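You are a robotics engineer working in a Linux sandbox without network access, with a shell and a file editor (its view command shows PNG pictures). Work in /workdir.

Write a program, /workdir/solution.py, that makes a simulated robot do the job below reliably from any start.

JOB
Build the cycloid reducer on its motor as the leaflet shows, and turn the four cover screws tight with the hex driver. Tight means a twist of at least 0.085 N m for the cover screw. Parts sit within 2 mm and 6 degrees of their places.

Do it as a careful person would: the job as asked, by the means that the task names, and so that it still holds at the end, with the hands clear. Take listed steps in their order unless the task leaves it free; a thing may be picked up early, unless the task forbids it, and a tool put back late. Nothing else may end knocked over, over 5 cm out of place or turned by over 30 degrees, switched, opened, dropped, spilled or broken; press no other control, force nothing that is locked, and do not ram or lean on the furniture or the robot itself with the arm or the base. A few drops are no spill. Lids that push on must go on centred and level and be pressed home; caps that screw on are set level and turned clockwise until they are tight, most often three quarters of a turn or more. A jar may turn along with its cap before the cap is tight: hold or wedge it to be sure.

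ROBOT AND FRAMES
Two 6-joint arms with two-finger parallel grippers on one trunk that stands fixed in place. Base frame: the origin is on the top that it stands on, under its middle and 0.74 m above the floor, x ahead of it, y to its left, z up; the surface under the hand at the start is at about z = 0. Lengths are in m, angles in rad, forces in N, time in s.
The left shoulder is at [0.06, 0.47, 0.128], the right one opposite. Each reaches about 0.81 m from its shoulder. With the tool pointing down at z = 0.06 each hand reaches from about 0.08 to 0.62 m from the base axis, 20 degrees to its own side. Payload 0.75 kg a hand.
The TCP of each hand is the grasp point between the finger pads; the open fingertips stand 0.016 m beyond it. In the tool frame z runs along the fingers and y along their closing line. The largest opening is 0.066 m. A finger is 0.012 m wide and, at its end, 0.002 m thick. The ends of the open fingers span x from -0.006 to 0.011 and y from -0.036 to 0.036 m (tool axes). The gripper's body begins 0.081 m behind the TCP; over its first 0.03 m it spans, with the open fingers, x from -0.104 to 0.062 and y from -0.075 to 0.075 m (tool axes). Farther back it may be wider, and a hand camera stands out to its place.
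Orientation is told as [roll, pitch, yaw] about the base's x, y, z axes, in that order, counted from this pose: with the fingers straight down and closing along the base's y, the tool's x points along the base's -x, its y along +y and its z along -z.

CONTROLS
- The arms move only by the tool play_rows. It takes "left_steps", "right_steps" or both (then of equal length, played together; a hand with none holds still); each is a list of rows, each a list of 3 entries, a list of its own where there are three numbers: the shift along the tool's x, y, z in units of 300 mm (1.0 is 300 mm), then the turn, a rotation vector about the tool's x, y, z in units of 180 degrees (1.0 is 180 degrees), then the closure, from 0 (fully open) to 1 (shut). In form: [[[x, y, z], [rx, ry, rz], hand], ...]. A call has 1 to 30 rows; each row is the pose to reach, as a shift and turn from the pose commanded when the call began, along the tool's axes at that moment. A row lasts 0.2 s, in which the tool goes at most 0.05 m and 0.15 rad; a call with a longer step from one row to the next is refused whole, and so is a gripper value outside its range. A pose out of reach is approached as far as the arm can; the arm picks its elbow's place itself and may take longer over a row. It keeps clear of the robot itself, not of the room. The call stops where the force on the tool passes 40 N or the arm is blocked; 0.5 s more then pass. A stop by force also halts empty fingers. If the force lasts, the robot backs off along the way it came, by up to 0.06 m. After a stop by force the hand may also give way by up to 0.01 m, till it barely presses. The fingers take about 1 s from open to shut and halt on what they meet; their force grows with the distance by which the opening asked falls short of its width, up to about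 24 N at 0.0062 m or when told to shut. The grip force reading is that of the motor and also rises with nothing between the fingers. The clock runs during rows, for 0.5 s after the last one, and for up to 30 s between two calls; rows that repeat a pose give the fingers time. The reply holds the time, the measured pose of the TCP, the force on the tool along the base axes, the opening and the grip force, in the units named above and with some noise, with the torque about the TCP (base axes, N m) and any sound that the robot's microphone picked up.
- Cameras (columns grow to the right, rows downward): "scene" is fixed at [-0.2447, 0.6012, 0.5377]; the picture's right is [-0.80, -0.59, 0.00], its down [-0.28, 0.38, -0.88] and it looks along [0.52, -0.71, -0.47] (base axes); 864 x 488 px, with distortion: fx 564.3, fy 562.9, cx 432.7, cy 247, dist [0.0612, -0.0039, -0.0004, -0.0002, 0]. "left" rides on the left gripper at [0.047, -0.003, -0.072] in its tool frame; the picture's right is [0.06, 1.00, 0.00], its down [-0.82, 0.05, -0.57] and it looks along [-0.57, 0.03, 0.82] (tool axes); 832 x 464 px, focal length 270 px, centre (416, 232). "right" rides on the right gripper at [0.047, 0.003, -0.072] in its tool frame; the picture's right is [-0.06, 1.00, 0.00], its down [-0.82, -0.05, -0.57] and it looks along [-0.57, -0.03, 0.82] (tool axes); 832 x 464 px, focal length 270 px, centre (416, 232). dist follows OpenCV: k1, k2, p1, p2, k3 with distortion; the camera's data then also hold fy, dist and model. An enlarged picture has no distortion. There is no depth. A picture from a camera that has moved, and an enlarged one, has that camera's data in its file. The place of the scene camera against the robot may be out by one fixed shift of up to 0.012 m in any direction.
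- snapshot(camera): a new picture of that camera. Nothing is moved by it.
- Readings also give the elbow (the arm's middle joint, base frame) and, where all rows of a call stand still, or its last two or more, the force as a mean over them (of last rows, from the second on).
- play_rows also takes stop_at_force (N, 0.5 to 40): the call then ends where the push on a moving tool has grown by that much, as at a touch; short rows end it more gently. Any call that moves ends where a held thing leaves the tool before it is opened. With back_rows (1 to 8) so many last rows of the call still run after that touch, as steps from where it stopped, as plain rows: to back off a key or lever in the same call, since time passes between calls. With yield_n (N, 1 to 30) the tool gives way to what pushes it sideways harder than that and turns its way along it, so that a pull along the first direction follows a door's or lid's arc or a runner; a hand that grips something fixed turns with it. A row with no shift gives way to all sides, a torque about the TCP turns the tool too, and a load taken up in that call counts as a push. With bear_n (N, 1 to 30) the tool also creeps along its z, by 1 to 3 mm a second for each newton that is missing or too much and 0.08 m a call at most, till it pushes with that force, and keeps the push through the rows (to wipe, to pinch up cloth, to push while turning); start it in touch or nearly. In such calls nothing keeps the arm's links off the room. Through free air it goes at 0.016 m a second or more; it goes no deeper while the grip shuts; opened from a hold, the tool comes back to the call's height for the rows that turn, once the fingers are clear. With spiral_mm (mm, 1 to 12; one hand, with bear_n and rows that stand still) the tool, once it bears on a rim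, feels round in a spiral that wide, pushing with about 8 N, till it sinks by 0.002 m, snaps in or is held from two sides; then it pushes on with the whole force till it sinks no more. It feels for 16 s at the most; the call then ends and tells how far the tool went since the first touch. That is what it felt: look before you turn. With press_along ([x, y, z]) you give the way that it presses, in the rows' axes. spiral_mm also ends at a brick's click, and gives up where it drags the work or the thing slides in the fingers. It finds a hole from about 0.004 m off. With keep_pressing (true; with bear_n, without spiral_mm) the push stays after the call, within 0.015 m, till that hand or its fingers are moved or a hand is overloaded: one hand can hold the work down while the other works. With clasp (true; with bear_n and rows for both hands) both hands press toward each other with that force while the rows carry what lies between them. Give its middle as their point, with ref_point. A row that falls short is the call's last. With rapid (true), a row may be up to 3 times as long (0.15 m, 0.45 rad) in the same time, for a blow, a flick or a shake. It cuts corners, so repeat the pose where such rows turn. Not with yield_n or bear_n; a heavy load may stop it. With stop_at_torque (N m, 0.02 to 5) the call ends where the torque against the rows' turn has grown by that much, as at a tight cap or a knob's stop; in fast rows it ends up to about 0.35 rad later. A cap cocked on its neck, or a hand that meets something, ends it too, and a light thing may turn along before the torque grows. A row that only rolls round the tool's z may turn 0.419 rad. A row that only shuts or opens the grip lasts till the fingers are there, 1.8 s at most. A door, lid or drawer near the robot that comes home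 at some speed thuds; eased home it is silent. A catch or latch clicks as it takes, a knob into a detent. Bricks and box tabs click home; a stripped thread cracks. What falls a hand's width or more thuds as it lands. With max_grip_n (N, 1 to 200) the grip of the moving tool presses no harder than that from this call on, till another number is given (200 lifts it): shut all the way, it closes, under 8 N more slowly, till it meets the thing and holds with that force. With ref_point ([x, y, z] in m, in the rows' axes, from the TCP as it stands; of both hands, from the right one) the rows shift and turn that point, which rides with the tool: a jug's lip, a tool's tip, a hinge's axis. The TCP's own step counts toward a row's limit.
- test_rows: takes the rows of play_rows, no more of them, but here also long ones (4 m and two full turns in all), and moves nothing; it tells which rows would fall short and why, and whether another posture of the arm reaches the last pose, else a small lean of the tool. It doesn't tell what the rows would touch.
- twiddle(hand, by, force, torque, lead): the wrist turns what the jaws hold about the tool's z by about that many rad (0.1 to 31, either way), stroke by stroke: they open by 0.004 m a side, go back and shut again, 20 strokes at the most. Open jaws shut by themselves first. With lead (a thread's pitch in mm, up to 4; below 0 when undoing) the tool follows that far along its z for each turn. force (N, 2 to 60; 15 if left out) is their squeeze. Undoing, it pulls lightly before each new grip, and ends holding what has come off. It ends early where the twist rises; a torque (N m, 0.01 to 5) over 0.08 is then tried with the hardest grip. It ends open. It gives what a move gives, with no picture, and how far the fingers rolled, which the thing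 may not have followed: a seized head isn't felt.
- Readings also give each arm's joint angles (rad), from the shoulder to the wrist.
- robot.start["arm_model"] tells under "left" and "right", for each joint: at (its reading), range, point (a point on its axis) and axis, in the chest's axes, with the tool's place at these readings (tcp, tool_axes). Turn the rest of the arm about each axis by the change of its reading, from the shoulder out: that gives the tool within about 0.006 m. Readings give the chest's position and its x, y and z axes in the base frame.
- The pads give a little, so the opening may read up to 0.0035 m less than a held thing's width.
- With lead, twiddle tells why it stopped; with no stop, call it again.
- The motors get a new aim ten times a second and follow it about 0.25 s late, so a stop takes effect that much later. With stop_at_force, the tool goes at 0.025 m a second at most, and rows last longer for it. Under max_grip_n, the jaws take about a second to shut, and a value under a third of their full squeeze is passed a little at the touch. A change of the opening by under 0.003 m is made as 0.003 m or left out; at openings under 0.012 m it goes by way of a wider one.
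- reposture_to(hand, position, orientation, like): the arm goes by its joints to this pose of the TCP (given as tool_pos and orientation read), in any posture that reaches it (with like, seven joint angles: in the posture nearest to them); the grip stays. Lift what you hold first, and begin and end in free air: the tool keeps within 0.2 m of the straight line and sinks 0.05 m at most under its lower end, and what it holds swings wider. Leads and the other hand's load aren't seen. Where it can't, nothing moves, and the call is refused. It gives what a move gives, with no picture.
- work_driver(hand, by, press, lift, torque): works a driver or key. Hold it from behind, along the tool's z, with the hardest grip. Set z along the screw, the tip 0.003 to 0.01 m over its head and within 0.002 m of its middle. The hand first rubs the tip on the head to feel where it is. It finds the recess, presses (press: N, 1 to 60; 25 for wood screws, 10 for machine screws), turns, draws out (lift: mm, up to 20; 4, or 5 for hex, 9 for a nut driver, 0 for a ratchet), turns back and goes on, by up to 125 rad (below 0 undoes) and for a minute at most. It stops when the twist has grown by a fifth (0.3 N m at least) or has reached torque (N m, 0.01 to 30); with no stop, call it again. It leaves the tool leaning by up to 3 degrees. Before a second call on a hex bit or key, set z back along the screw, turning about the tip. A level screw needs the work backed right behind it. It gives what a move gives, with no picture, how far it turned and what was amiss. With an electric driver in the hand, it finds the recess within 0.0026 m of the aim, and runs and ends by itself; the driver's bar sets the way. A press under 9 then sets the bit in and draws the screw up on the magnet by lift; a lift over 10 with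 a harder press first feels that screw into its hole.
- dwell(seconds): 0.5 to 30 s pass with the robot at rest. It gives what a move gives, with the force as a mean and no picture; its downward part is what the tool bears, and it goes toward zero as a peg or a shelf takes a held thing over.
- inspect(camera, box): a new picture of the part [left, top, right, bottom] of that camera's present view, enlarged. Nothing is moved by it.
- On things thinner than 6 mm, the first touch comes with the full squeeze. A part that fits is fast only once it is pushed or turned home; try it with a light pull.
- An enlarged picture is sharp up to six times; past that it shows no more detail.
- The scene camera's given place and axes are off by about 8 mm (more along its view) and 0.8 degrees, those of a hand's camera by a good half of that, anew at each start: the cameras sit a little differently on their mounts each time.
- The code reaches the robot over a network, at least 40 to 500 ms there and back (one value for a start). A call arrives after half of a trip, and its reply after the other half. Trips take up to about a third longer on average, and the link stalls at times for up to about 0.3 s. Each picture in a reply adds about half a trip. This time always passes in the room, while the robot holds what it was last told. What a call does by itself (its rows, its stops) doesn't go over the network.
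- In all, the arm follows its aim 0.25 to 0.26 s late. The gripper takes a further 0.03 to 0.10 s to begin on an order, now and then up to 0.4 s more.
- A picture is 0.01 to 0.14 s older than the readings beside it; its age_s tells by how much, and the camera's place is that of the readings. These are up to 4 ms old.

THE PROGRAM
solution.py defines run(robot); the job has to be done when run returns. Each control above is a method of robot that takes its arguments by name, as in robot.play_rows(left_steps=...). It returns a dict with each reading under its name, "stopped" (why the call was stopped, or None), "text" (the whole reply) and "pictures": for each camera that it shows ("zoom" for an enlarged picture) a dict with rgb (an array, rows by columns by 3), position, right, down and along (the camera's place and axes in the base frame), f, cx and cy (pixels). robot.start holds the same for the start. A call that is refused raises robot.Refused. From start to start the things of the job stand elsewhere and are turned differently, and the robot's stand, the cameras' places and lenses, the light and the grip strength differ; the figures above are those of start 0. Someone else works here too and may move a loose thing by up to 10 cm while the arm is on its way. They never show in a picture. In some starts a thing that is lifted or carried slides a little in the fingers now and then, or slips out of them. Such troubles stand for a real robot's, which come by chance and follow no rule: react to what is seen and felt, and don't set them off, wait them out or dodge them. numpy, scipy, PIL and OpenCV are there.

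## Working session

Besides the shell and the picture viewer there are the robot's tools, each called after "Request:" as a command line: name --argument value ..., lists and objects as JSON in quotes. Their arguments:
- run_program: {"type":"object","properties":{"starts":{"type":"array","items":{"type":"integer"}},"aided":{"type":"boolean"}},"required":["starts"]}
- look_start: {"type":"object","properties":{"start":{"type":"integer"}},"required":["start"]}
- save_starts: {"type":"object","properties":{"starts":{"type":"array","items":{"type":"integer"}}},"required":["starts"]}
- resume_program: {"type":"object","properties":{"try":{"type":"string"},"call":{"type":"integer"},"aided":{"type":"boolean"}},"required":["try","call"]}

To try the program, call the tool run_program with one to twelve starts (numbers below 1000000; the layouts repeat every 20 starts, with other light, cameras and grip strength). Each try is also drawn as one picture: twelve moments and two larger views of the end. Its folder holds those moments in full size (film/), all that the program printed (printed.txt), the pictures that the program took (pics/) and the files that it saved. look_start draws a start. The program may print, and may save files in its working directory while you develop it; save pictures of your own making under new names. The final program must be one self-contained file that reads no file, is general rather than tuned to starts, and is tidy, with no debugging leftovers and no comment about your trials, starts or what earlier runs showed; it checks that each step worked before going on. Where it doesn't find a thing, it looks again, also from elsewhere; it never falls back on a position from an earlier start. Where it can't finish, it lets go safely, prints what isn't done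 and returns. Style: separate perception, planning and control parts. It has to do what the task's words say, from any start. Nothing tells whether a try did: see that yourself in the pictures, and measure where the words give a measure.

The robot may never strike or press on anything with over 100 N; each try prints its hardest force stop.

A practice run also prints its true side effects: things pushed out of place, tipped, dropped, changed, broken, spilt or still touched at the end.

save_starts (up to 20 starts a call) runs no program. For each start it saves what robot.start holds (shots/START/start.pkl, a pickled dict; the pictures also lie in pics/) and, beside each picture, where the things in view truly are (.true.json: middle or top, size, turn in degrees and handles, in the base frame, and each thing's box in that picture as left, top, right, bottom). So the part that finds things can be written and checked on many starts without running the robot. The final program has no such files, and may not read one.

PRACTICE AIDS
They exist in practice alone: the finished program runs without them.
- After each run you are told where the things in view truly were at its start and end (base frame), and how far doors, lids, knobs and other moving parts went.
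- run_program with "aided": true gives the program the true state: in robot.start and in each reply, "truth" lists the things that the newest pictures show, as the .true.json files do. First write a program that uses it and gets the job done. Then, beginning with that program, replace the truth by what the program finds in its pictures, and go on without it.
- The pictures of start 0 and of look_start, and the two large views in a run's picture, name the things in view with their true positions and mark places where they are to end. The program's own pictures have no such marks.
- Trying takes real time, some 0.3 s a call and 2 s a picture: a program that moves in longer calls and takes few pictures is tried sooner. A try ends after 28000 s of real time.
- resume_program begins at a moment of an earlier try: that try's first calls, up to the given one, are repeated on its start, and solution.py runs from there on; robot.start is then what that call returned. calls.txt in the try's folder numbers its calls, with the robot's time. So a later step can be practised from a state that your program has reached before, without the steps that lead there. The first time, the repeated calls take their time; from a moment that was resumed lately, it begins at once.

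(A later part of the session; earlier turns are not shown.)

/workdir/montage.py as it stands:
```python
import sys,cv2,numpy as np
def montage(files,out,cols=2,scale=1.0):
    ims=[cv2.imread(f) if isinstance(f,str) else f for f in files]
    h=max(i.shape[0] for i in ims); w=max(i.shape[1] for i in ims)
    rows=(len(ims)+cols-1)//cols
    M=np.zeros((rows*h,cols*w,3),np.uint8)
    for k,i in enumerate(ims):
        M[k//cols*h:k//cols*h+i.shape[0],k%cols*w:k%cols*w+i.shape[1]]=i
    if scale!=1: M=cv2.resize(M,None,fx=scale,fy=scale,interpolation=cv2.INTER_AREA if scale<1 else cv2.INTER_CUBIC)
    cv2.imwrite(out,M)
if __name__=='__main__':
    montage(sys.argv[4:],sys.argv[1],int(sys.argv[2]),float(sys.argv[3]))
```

View /workdir/v/a.png

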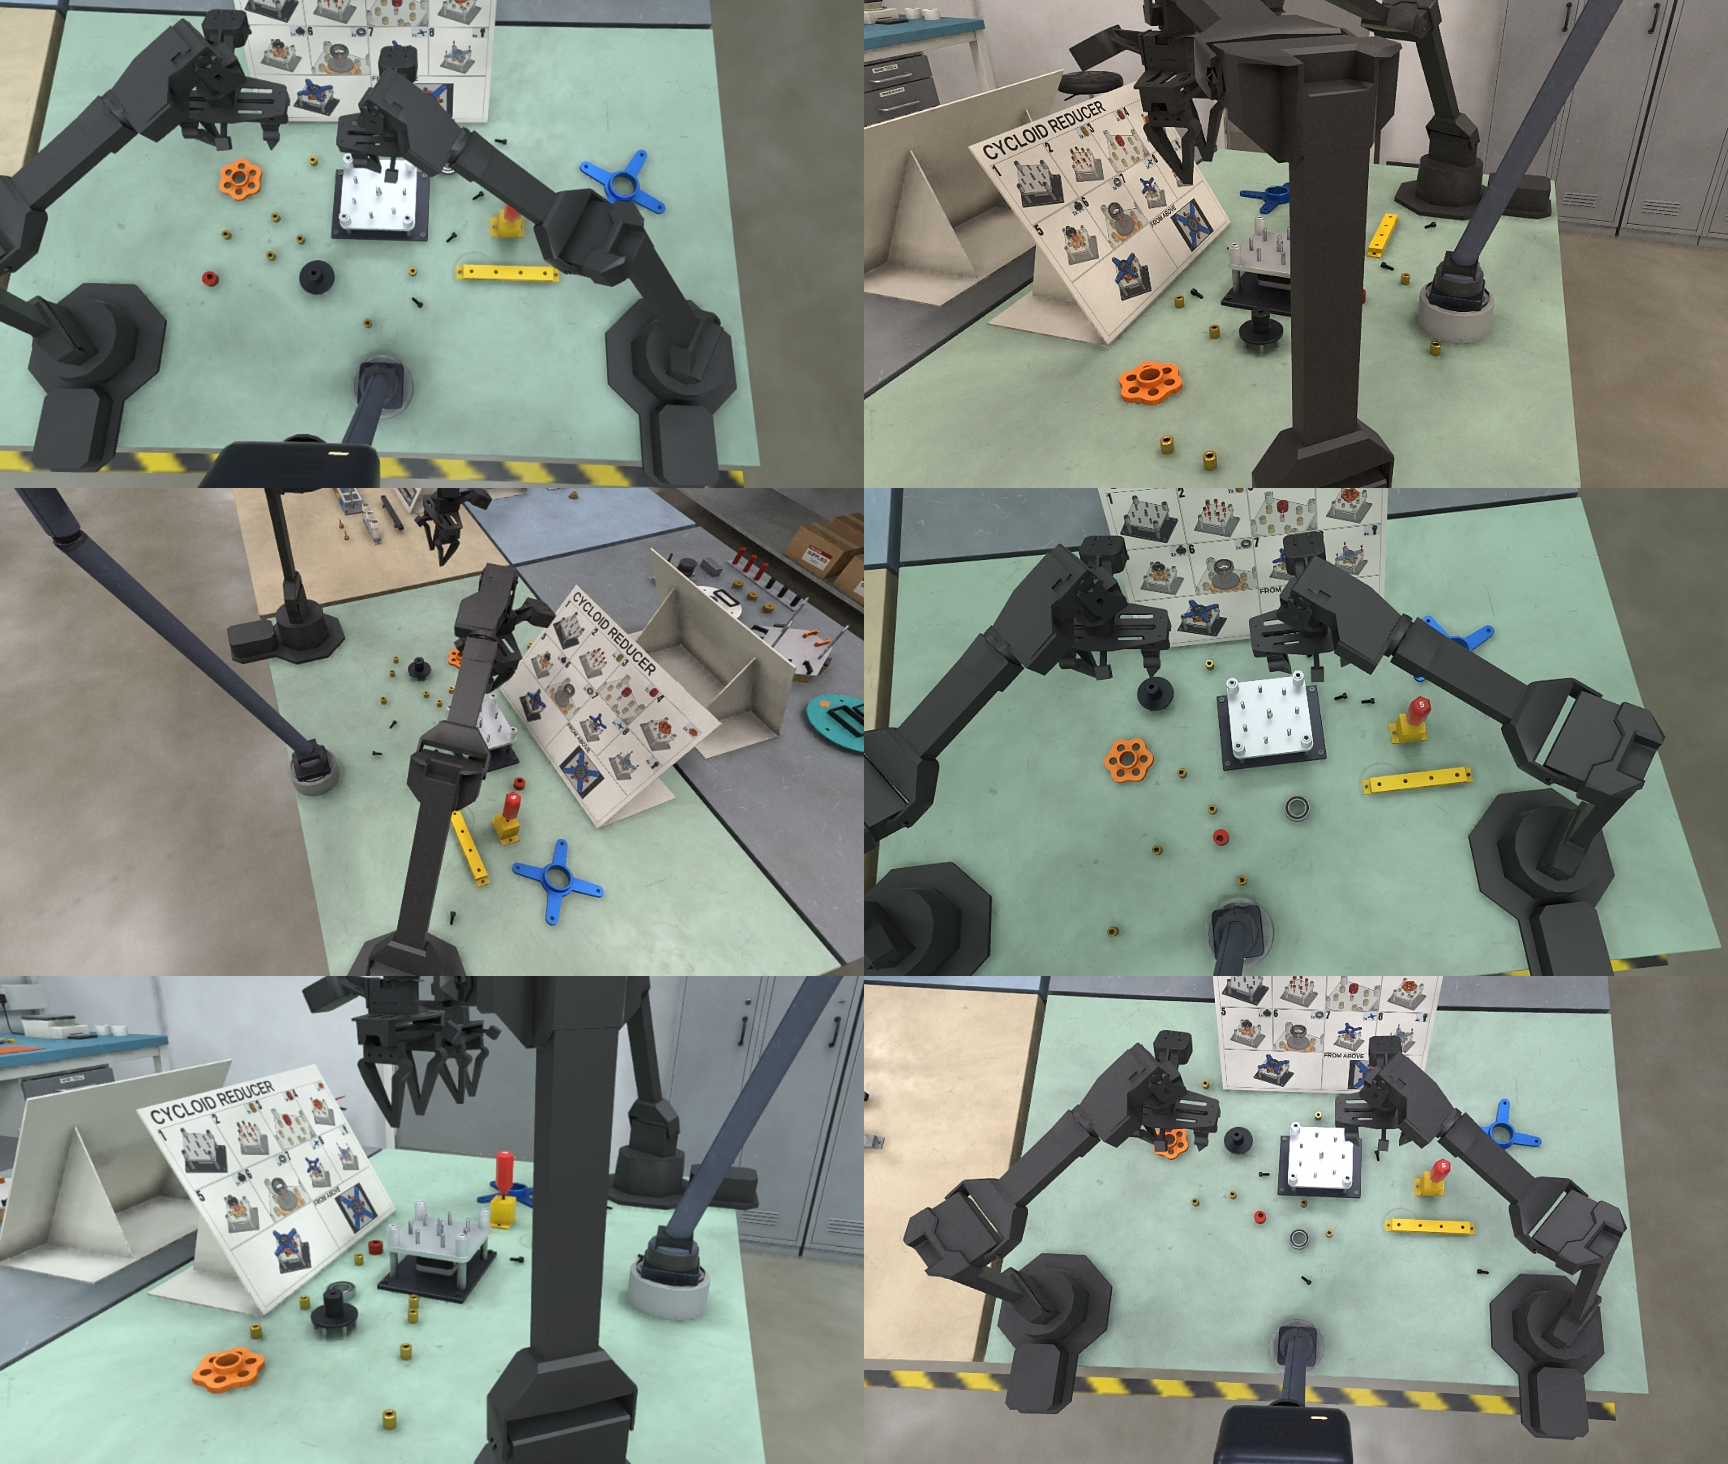

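View /workdir/v/b.png

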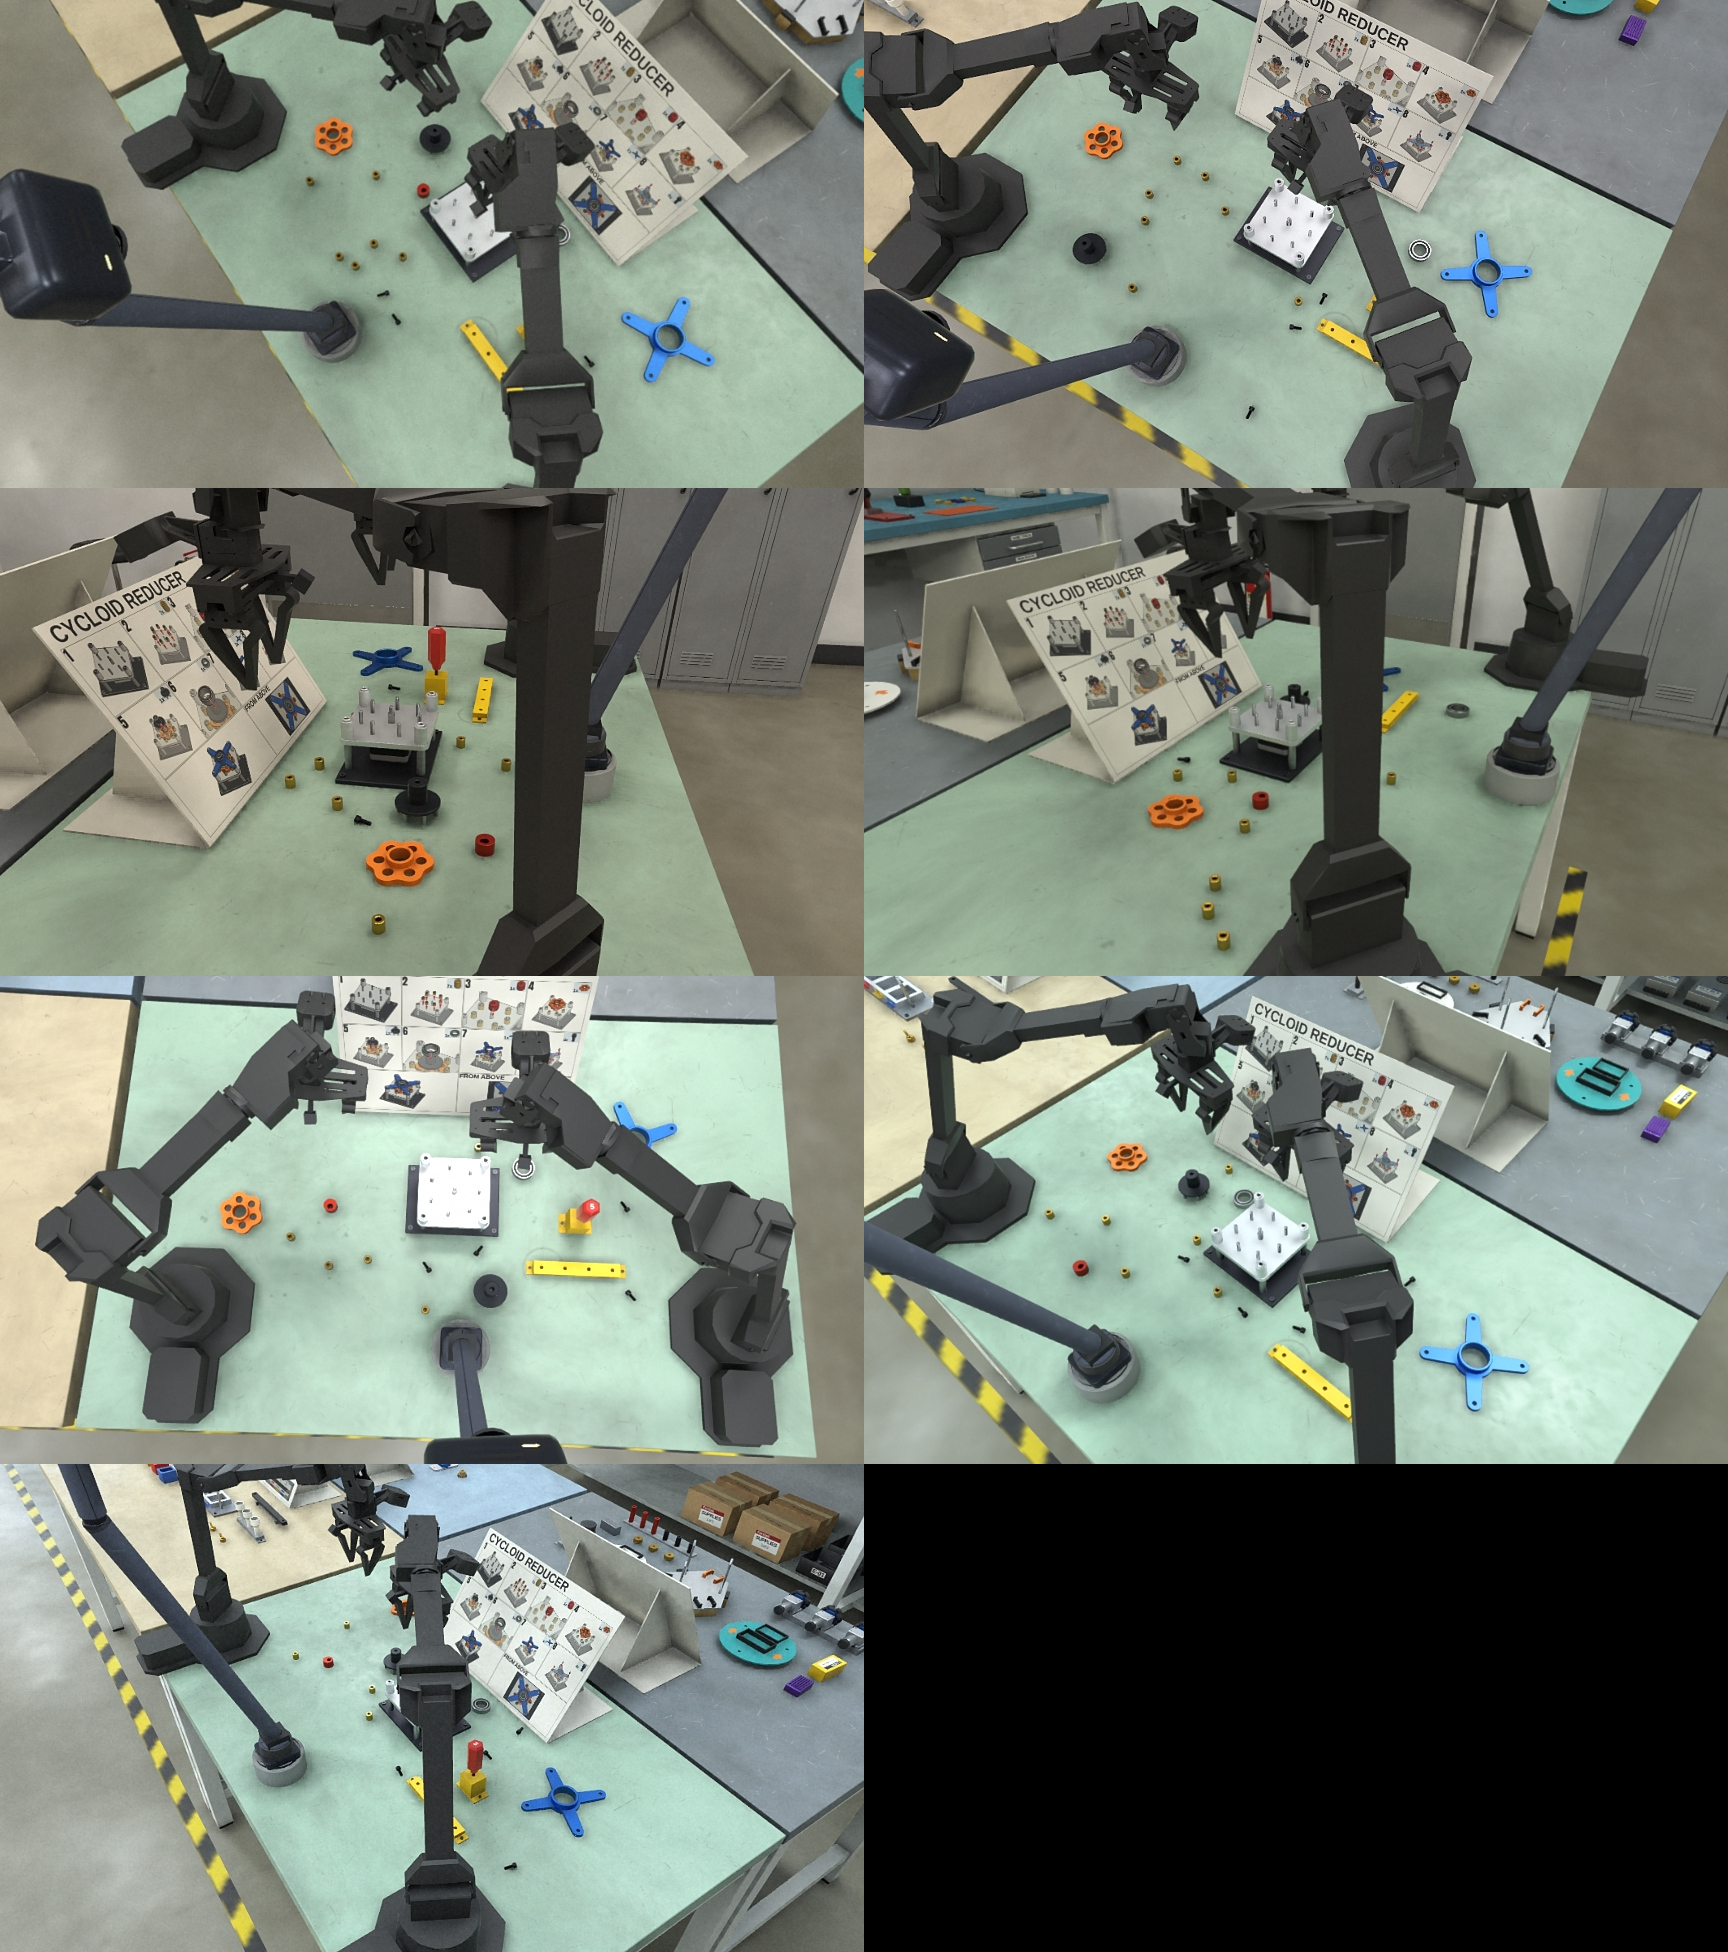

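```bash
cd /workdir; cat > solution.py <<'E'
import numpy as np, cv2, time, pickle
def run(robot):
    print([m for m in dir(robot) if not m.startswith('_')])
    print(robot.start.get('truth'))
    def ins(cam,box,name):
        r=robot.inspect(camera=cam,box=box)
        print(r['text'])
        p=r['pictures']['zoom']
        print({k:(v if k!='rgb' else v.shape) for k,v in p.items()})
        cv2.imwrite(name+'.png',p['rgb'][...,::-1])
    ins('scene',[430,0,700,310],'leaf_all')
    ins('scene',[465,20,580,135],'leaf_a')
    ins('scene',[520,70,635,185],'leaf_b')
    ins('scene',[580,120,695,235],'leaf_c')
    ins('scene',[440,80,555,195],'leaf_d')
    ins('scene',[510,150,625,280],'leaf_e')
    ins('scene',[375,190,495,320],'motor')
E
```

```text
(no output)
```

Request:
run_program --starts '[1]' --aided true

```text
start 1: the program ran to its end; ended at 1 s after 7 calls; force stops 0; side effects: none; picture: runs/002_start1/film.png
truly, at the start (base frame, m): ring roller middle [0.106, 0.341, 0.008], turned -65.0 degrees; ring roller middle [0.3, 0.196, 0.008], turned 143.0 degrees; ring roller middle [0.121, 0.119, 0.008], turned 72.0 degrees; ring roller middle [0.175, 0.146, 0.008], turned -127.0 degrees; ring roller middle [0.389, 0.178, 0.008], turned 81.0 degrees; ring roller middle [0.285, -0.041, 0.008], turned -165.0 degrees; ring roller middle [0.39, 0.3, 0.008], turned 36.0 degrees; eccentric cam middle [0.129, 0.072, 0.009], turned 150.0 degrees; cycloid disc middle [0.037, 0.204, 0.009], turned -173.0 degrees; output flange middle [0.221, 0.356, 0.025], turned 56.0 degrees; output bearing middle [0.353, -0.18, 0.006], turned 85.0 degrees; reducer cover middle [0.37, -0.313, 0.01], turned -113.0 degrees; cover screw middle [0.093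, -0.04, 0.004], turned -166.0 degrees; cover screw middle [0.196, -0.077, 0.004], turned -14.0 degrees; cover screw middle [0.171, -0.219, 0.004], turned -72.0 degrees; cover screw middle [0.378, 0.037, 0.004], turned 63.0 degrees
truly, at the end (base frame, m): ring roller middle [0.106, 0.341, 0.008], turned -65.0 degrees; ring roller middle [0.3, 0.196, 0.008], turned 143.0 degrees; ring roller middle [0.121, 0.119, 0.008], turned 72.0 degrees; ring roller middle [0.175, 0.146, 0.008], turned -127.0 degrees; ring roller middle [0.389, 0.178, 0.008], turned 81.0 degrees; ring roller middle [0.285, -0.041, 0.008], turned -165.0 degrees; ring roller middle [0.39, 0.3, 0.008], turned 36.0 degrees; eccentric cam middle [0.129, 0.072, 0.009], turned 150.0 degrees; cycloid disc middle [0.037, 0.204, 0.009], turned -173.0 degrees; output flange middle [0.221, 0.356, 0.025], turned 56.0 degrees; output bearing middle [0.353, -0.18, 0.006], turned 85.0 degrees; reducer cover middle [0.37, -0.313, 0.01], turned -113.0 degrees; cover screw middle [0.093, -0.04, 0.004], turned -166.0 degrees; cover screw middle [0.196, -0.077, 0.004], turned -14.0 degrees; cover screw middle [0.171, -0.219, 0.004], turned -72.0 degrees; cover screw middle [0.378, 0.037, 0.004], turned 63.0 degrees
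01, 0.022], 'yaw': -14.0, 'tilt': 81, 'foot_top_z': [-0.004, 0.012]}, {'name': 'cover screw', 'centre': [0.171, -0.219, 0.004], 'size': [0.01, 0.01, 0.022], 'yaw': -72.0, 'tilt': 81, 'foot_top_z': [-0.004, 0.012]}, {'name': 'cover screw', 'centre': [0.378, 0.037, 0.004], 'size': [0.01, 0.01, 0.022], 'yaw': 63.0, 'tilt': 81, 'foot_top_z': [-0.003, 0.011]}]
1.58 times; it has an f, cx and cy of its own
{'position': array([-0.0394, -0.3357,  1.0652]), 'right': array([ 0.8041, -0.5945,  0.    ]), 'down': array([-0.5291, -0.7157, -0.4559]), 'along': array([ 0.271 ,  0.3666, -0.89  ]), 'f': 1024.7, 'cx': 225.4, 'cy': 386.8, 'age_s': 0.023, 'rgb': (486, 864, 3)}
4.26 times; it has an f, cx and cy of its own
{'position': array([-0.0394, -0.3357,  1.0652]), 'right': array([ 0.8041, -0.5945,  0.    ]), 'down': array([-0.5291, -0.7157, -0.4559]), 'along': array([ 0.271 ,  0.3666, -0.89  ]), 'f': 2770.5, 'cx': 51.3, 'cy': 962.4, 'age_s': 0.042, 'rgb': (486, 864, 3)}
4.24 times; it has an f, cx and cy of its own
{'position': array([-0.0394, -0.3357,  1.0652]), 'right': array([ 0.8041, -0.5945,  0.    ]), 'down': array([-0.5291, -0.7157, -0.4559]), 'along': array([ 0.271 ,  0.3666, -0.89  ]), 'f': 2756.7, 'cx': -178.6, 'cy': 748.2, 'age_s': 0.028, 'rgb': (486, 864, 3)}
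4.24 times; it has an f, cx and cy of its own
{'position': array([-0.0394, -0.3357,  1.0652]), 'right': array([ 0.8041, -0.5945,  0.    ]), 'down': array([-0.5291, -0.7157, -0.4559]), 'along': array([ 0.271 ,  0.3666, -0.89  ]), 'f': 2756.7, 'cx': -429.9, 'cy': 536.8, 'age_s': 0.038, 'rgb': (486, 864, 3)}
4.24 times; it has an f, cx and cy of its own
{'position': array([-0.0394, -0.3357,  1.0652]), 'right': array([ 0.8041, -0.5945,  0.    ]), 'down': array([-0.5291, -0.7157, -0.4559]), 'along': array([ 0.271 ,  0.3666, -0.89  ]), 'f': 2754.8, 'cx': 157.8, 'cy': 706.5, 'age_s': 0.034, 'rgb': (486, 864, 3)}
3.74 times; it has an f, cx and cy of its own
{'position': array([-0.0394, -0.3357,  1.0652]), 'right': array([ 0.8041, -0.5945,  0.    ]), 'down': array([-0.5291, -0.7157, -0.4559]), 'along': array([ 0.271 ,  0.3666, -0.89  ]), 'f': 2430.8, 'cx': -70.1, 'cy': 362.8, 'age_s': 0.044, 'rgb': (486, 864, 3)}
3.73 times; it has an f, cx and cy of its own
{'position': array([-0.0394, -0.3357,  1.0652]), 'right': array([ 0.8041, -0.5945,  0.    ]), 'down': array([-0.5291, -0.7157, -0.4559]), 'along': array([ 0.271 ,  0.3666, -0.89  ]), 'f': 2426.3, 'cx': 423.4, 'cy': 213.2, 'age_s': 0.02, 'rgb': (486, 864, 3)}
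```

```bash
cd /workdir; ls -R runs | head -60; cat runs/002_start1/calls.txt; head -c 600 runs/002_start1/printed.txt; cd runs/002_start1; python3 ../../montage.py ../../v/a.png 2 1 $(find . -name 'leaf_[a-e].png' | sort) $(find . -name motor.png)
```

```text
runs:
002_start1

runs/002_start1:
calls.txt
film
film.png
leaf_a.png
leaf_all.png
leaf_b.png
leaf_c.png
leaf_d.png
leaf_e.png
motor.png
pics
printed.txt
solution.py

runs/002_start1/film:
00_0s.png
01_0s.png
02_0s.png
03_0s.png
04_0s.png
05_0s.png
06_1s.png
07_1s.png
08_1s.png
09_1s.png
10_1s.png
11_1s.png

runs/002_start1/pics:
000_left.json
000_left.png
000_right.json
000_right.png
000_scene.json
000_scene.png
001_zoom.json
001_zoom.png
002_zoom.json
002_zoom.png
003_zoom.json
003_zoom.png
004_zoom.json
004_zoom.png
005_zoom.json
005_zoom.png
006_zoom.json
006_zoom.png
007_zoom.json
007_zoom.png
1 0.1 s inspect
2 0.2 s inspect
3 0.3 s inspect
4 0.4 s inspect
5 0.6 s inspect
6 0.7 s inspect
7 0.8 s inspect
['Refused', 'start']
[{'name': 'ring roller', 'centre': [0.106, 0.341, 0.008], 'size': [0.014, 0.013, 0.016], 'yaw': -65.0, 'tilt': 0, 'foot_top_z': [0.0, 0.016]}, {'name': 'ring roller', 'centre': [0.3, 0.196, 0.008], 'size': [0.014, 0.013, 0.016], 'yaw': 143.0, 'tilt': 0, 'foot_top_z': [0.0, 0.016]}, {'name': 'ring roller', 'centre': [0.121, 0.119, 0.008], 'size': [0.014, 0.013, 0.016], 'yaw': 72.0, 'tilt': 0, 'foot_top_z': [0.0, 0.016]}, {'name': 'ring roller', 'centre': [0.175, 0.146, 0.008], 'size': [0.014, 0.013, 0.016], 'yaw': -127.0, 'tilt': 0, 'foot_top_z': [0.0, 0.016]}, {'name': 'ri
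```

View /workdir/v/a.png

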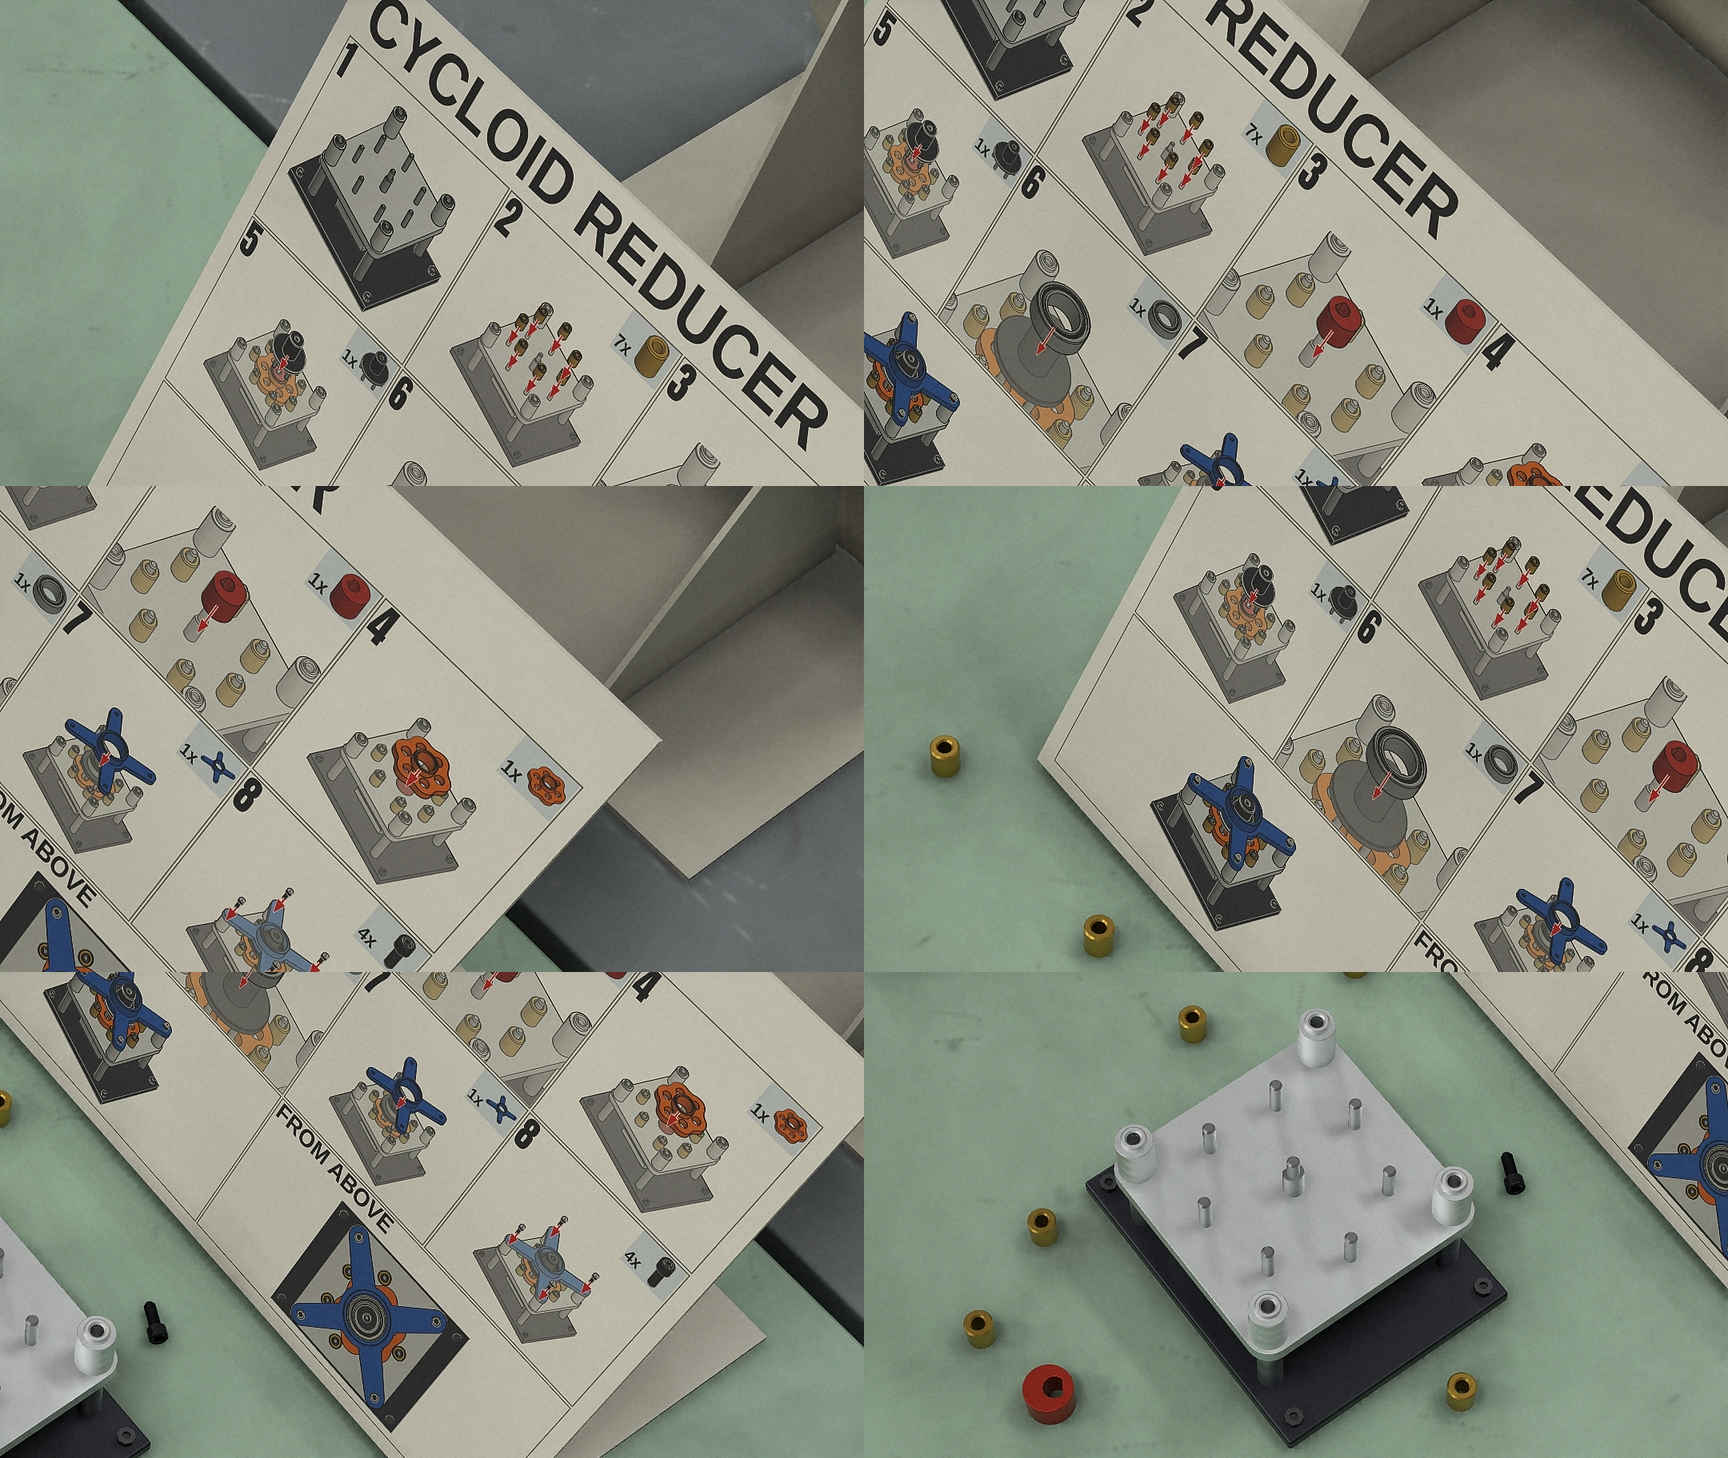

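```bash
cd /workdir; cat > devlib.py <<'E'
import numpy as np, cv2, time, pickle, math
from scipy.spatial.transform import Rotation as Rot
R0=np.diag([-1.,1.,-1.])
def rpy2R(o): return Rot.from_euler('xyz',o).as_matrix()@R0
def rv(R): return Rot.from_matrix(R).as_rotvec()
def Rv(v): return Rot.from_rotvec(v).as_matrix()
class Arm:
    def __init__(s,robot,side):
        s.robot=robot; s.side=side; s.take(robot.start); s.cp=s.p.copy(); s.cR=s.R.copy(); s.g=0.
    def take(s,r):
        s.r=r; s.p=np.array(r[s.side+'_tool_pos']); s.R=rpy2R(r[s.side+'_orientation'])
        s.w=r[s.side+'_grip_width']; s.F=np.array(r[s.side+'_force'])
    def rows(s,p,R,g,step=0.045,astep=0.14,hold=0):
        d=s.cR.T@(p-s.cp); w=rv(s.cR.T@R)
        n=max(1,int(math.ceil(max(np.linalg.norm(d)/step,np.linalg.norm(w)/astep))))
        rows=[[list(d*k/n/0.3),list(w*k/n/math.pi),g] for k in range(1,n+1)]
        return rows+[rows[-1]]*hold
    def go(s,p,R=None,g=None,step=0.045,hold=0,**kw):
        p=np.array(p,float); R=s.cR if R is None else R; g=s.g if g is None else g
        rows=s.rows(p,R,g,step,hold=hold)
        t=time.time()
        r=s.robot.play_rows(**{s.side+'_steps':rows},**kw)
        s.take(r); s.cp=p; s.cR=R; s.g=g
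        print(s.side,'go',np.round(p,4),'err',np.round((s.p-p)*1000,1),np.round(np.degrees(rv(s.R@R.T)),2),'F',s.F,'w',s.w,r['stopped'],'t',r['time'],'real %.1f'%(time.time()-t),list(r['pictures']))
        return r
E
cat > solution.py <<'E'
import sys,os
sys.path.insert(0,'/workdir')
from devlib import *
def run(robot):
    print(os.getcwd())
    L=Arm(robot,'left'); Rr=Arm(robot,'right')
    log=[]
    def ins(cam,box):
        t=time.time()
        r=robot.inspect(camera=cam,box=box); log.append(r); print('real',time.time()-t, list(r.keys()))
    r=L.go([0.30,0.2,0.25],rpy2R([0,0,0])); print(r['text']); print(list(r.keys()))
    r=L.go([0.33,0.06,0.16]); log.append(r)
    ins('left',[208,0,624,232])
    r=L.go([0.31,0.06,0.13]); log.append(r)
    ins('left',[208,0,624,232])
    for i in range(8): L.go(L.cp+[0.001,0,0])
    for i in range(8): L.go(L.cp+[-0.001,0,0])
    for i in range(6): L.go(L.cp+[0,0,0.001])
    for i in range(6): L.go(L.cp+[0,0,-0.001])
    r=robot.snapshot(camera='left'); print(r['text']); print(list(r.keys()))
    r=robot.dwell(seconds=1); print(r['text'])
    r=robot.test_rows(left_steps=[[[0,0,0.1],[0,0,0],0]]); print(r)
E
```

```text
(no output)
```

Request:
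run_program --starts '[1]' --aided true

```text
start 1: the program ran to its end; ended at 28 s after 36 calls; force stops 0; side effects: none; picture: runs/003_start1/film.png
truly, at the start (base frame, m): ring roller middle [0.106, 0.341, 0.008], turned -65.0 degrees; ring roller middle [0.3, 0.196, 0.008], turned 143.0 degrees; ring roller middle [0.121, 0.119, 0.008], turned 72.0 degrees; ring roller middle [0.175, 0.146, 0.008], turned -127.0 degrees; ring roller middle [0.389, 0.178, 0.008], turned 81.0 degrees; ring roller middle [0.285, -0.041, 0.008], turned -165.0 degrees; ring roller middle [0.39, 0.3, 0.008], turned 36.0 degrees; eccentric cam middle [0.129, 0.072, 0.009], turned 150.0 degrees; cycloid disc middle [0.037, 0.204, 0.009], turned -173.0 degrees; output flange middle [0.221, 0.356, 0.025], turned 56.0 degrees; output bearing middle [0.353, -0.18, 0.006], turned 85.0 degrees; reducer cover middle [0.37, -0.313, 0.01], turned -113.0 degrees; cover screw middle [0.093, -0.04, 0.004], turned -166.0 degrees; cover screw middle [0.196, -0.077, 0.004], turned -14.0 degrees; cover screw middle [0.171, -0.219, 0.004], turned -72.0 degrees; cover screw middle [0.378, 0.037, 0.004], turned 63.0 degrees
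truly, at the end (base frame, m): ring roller middle [0.106, 0.341, 0.008], turned -65.0 degrees; ring roller middle [0.3, 0.196, 0.008], turned 143.0 degrees; ring roller middle [0.121, 0.119, 0.008], turned 72.0 degrees; ring roller middle [0.175, 0.146, 0.008], turned -127.0 degrees; ring roller middle [0.285, -0.041, 0.008], turned -165.0 degrees; eccentric cam middle [0.129, 0.072, 0.009], turned 150.0 degrees; cycloid disc middle [0.037, 0.204, 0.009], turned -173.0 degrees; output flange middle [0.221, 0.356, 0.025], turned 56.0 degrees; output bearing middle [0.353, -0.18, 0.006], turned 85.0 degrees; reducer cover middle [0.37, -0.313, 0.01], turned -113.0 degrees; cover screw middle [0.093, -0.04, 0.004], turned -166.0 degrees; cover screw middle [0.196, -0.077, 0.004], turned -14.0 degrees; cover screw middle [0.171, -0.219, 0.004], turned -72.0 degrees; cover screw middle [0.378, 0.037, 0.004], turned 63.0 degrees; leaflet middle [0.519, 0.064, 0.133], turned -91.0 degrees; stubby hex driver middle [0.235, -0.155, 0.067], turned -90.0 degrees
-0.47, 0.431]
chest position: [0.0, 0.0, 0.1279]
chest axes: [[1.0, 0.0, 0.0], [0.0, 1.0, 0.0], [0.0, 0.0, 1.0]]
{'stopped': None, 'text': 'every row is in reach', 'every row is in reach': '', 'truth': [{'name': 'ring roller', 'centre': [0.106, 0.341, 0.008], 'size': [0.014, 0.013, 0.016], 'yaw': -65.0, 'tilt': 0, 'foot_top_z': [0.0, 0.016]}, {'name': 'ring roller', 'centre': [0.3, 0.196, 0.008], 'size': [0.014, 0.013, 0.016], 'yaw': 143.0, 'tilt': 0, 'foot_top_z': [0.0, 0.016]}, {'name': 'ring roller', 'centre': [0.121, 0.119, 0.008], 'size': [0.014, 0.013, 0.016], 'yaw': 72.0, 'tilt': 0, 'foot_top_z': [0.0, 0.016]}, {'name': 'ring roller', 'centre': [0.175, 0.146, 0.008], 'size': [0.014, 0.013, 0.016], 'yaw': -127.0,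 'tilt': 0, 'foot_top_z': [0.0, 0.016]}, {'name': 'ring roller', 'centre': [0.389, 0.178, 0.008], 'size': [0.014, 0.013, 0.016], 'yaw': 81.0, 'tilt': 0, 'foot_top_z': [0.0, 0.016]}, {'name': 'ring roller', 'centre': [0.285, -0.041, 0.008], 'size': [0.014, 0.013, 0.016], 'yaw': -165.0, 'tilt': 0, 'foot_top_z': [0.0, 0.016]}, {'name': 'ring roller', 'centre': [0.39, 0.3, 0.008], 'size': [0.014, 0.013, 0.016], 'yaw': 36.0, 'tilt': 0, 'foot_top_z': [0.0, 0.016]}, {'name': 'eccentric cam', 'centre': [0.129, 0.072, 0.009], 'size': [0.024, 0.024, 0.017], 'yaw': 150.0, 'tilt': 0, 'foot_top_z': [0.0, 0.017]}, {'name': 'cycloid disc', 'centre': [0.037, 0.204, 0.009], 'size': [0.072, 0.079, 0.017], 'yaw': -173.0, 'tilt': 0, 'foot_top_z': [0.0, 0.017]}, {'name': 'output flange', 'centre': [0.221, 0.356, 0.025], 'size': [0.06, 0.06, 0.05], 'yaw': 56.0, 'tilt': 0, 'foot_top_z': [0.0, 0.05]}, {'name': 'output bearing', 'centre': [0.353, -0.18, 0.006], 'size': [0.042, 0.042, 0.012], 'yaw': 85.0, 'tilt': 0, 'foot_top_z': [0.0, 0.012]}, {'name': 'reducer cover', 'centre': [0.37, -0.313, 0.01], 'size': [0.125, 0.125, 0.02], 'yaw': -113.0, 'tilt': 0, 'foot_top_z': [0.0, 0.02]}, {'name': 'cover screw', 'centre': [0.093, -0.04, 0.004], 'size': [0.01, 0.01, 0.022], 'yaw': -166.0, 'tilt': 81, 'foot_top_z': [-0.004, 0.012]}, {'name': 'cover screw', 'centre': [0.196, -0.077, 0.004], 'size': [0.01, 0.01, 0.022], 'yaw': -14.0, 'tilt': 81, 'foot_top_z': [-0.004, 0.012]}, {'name': 'cover screw', 'centre': [0.171, -0.219, 0.004], 'size': [0.01, 0.01, 0.022], 'yaw': -72.0, 'tilt': 81, 'foot_top_z': [-0.004, 0.012]}, {'name': 'cover screw', 'centre': [0.378, 0.037, 0.004], 'size': [0.01, 0.01, 0.022], 'yaw': 63.0, 'tilt': 81, 'foot_top_z': [-0.003, 0.011]}], 'pictures': {}}
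```

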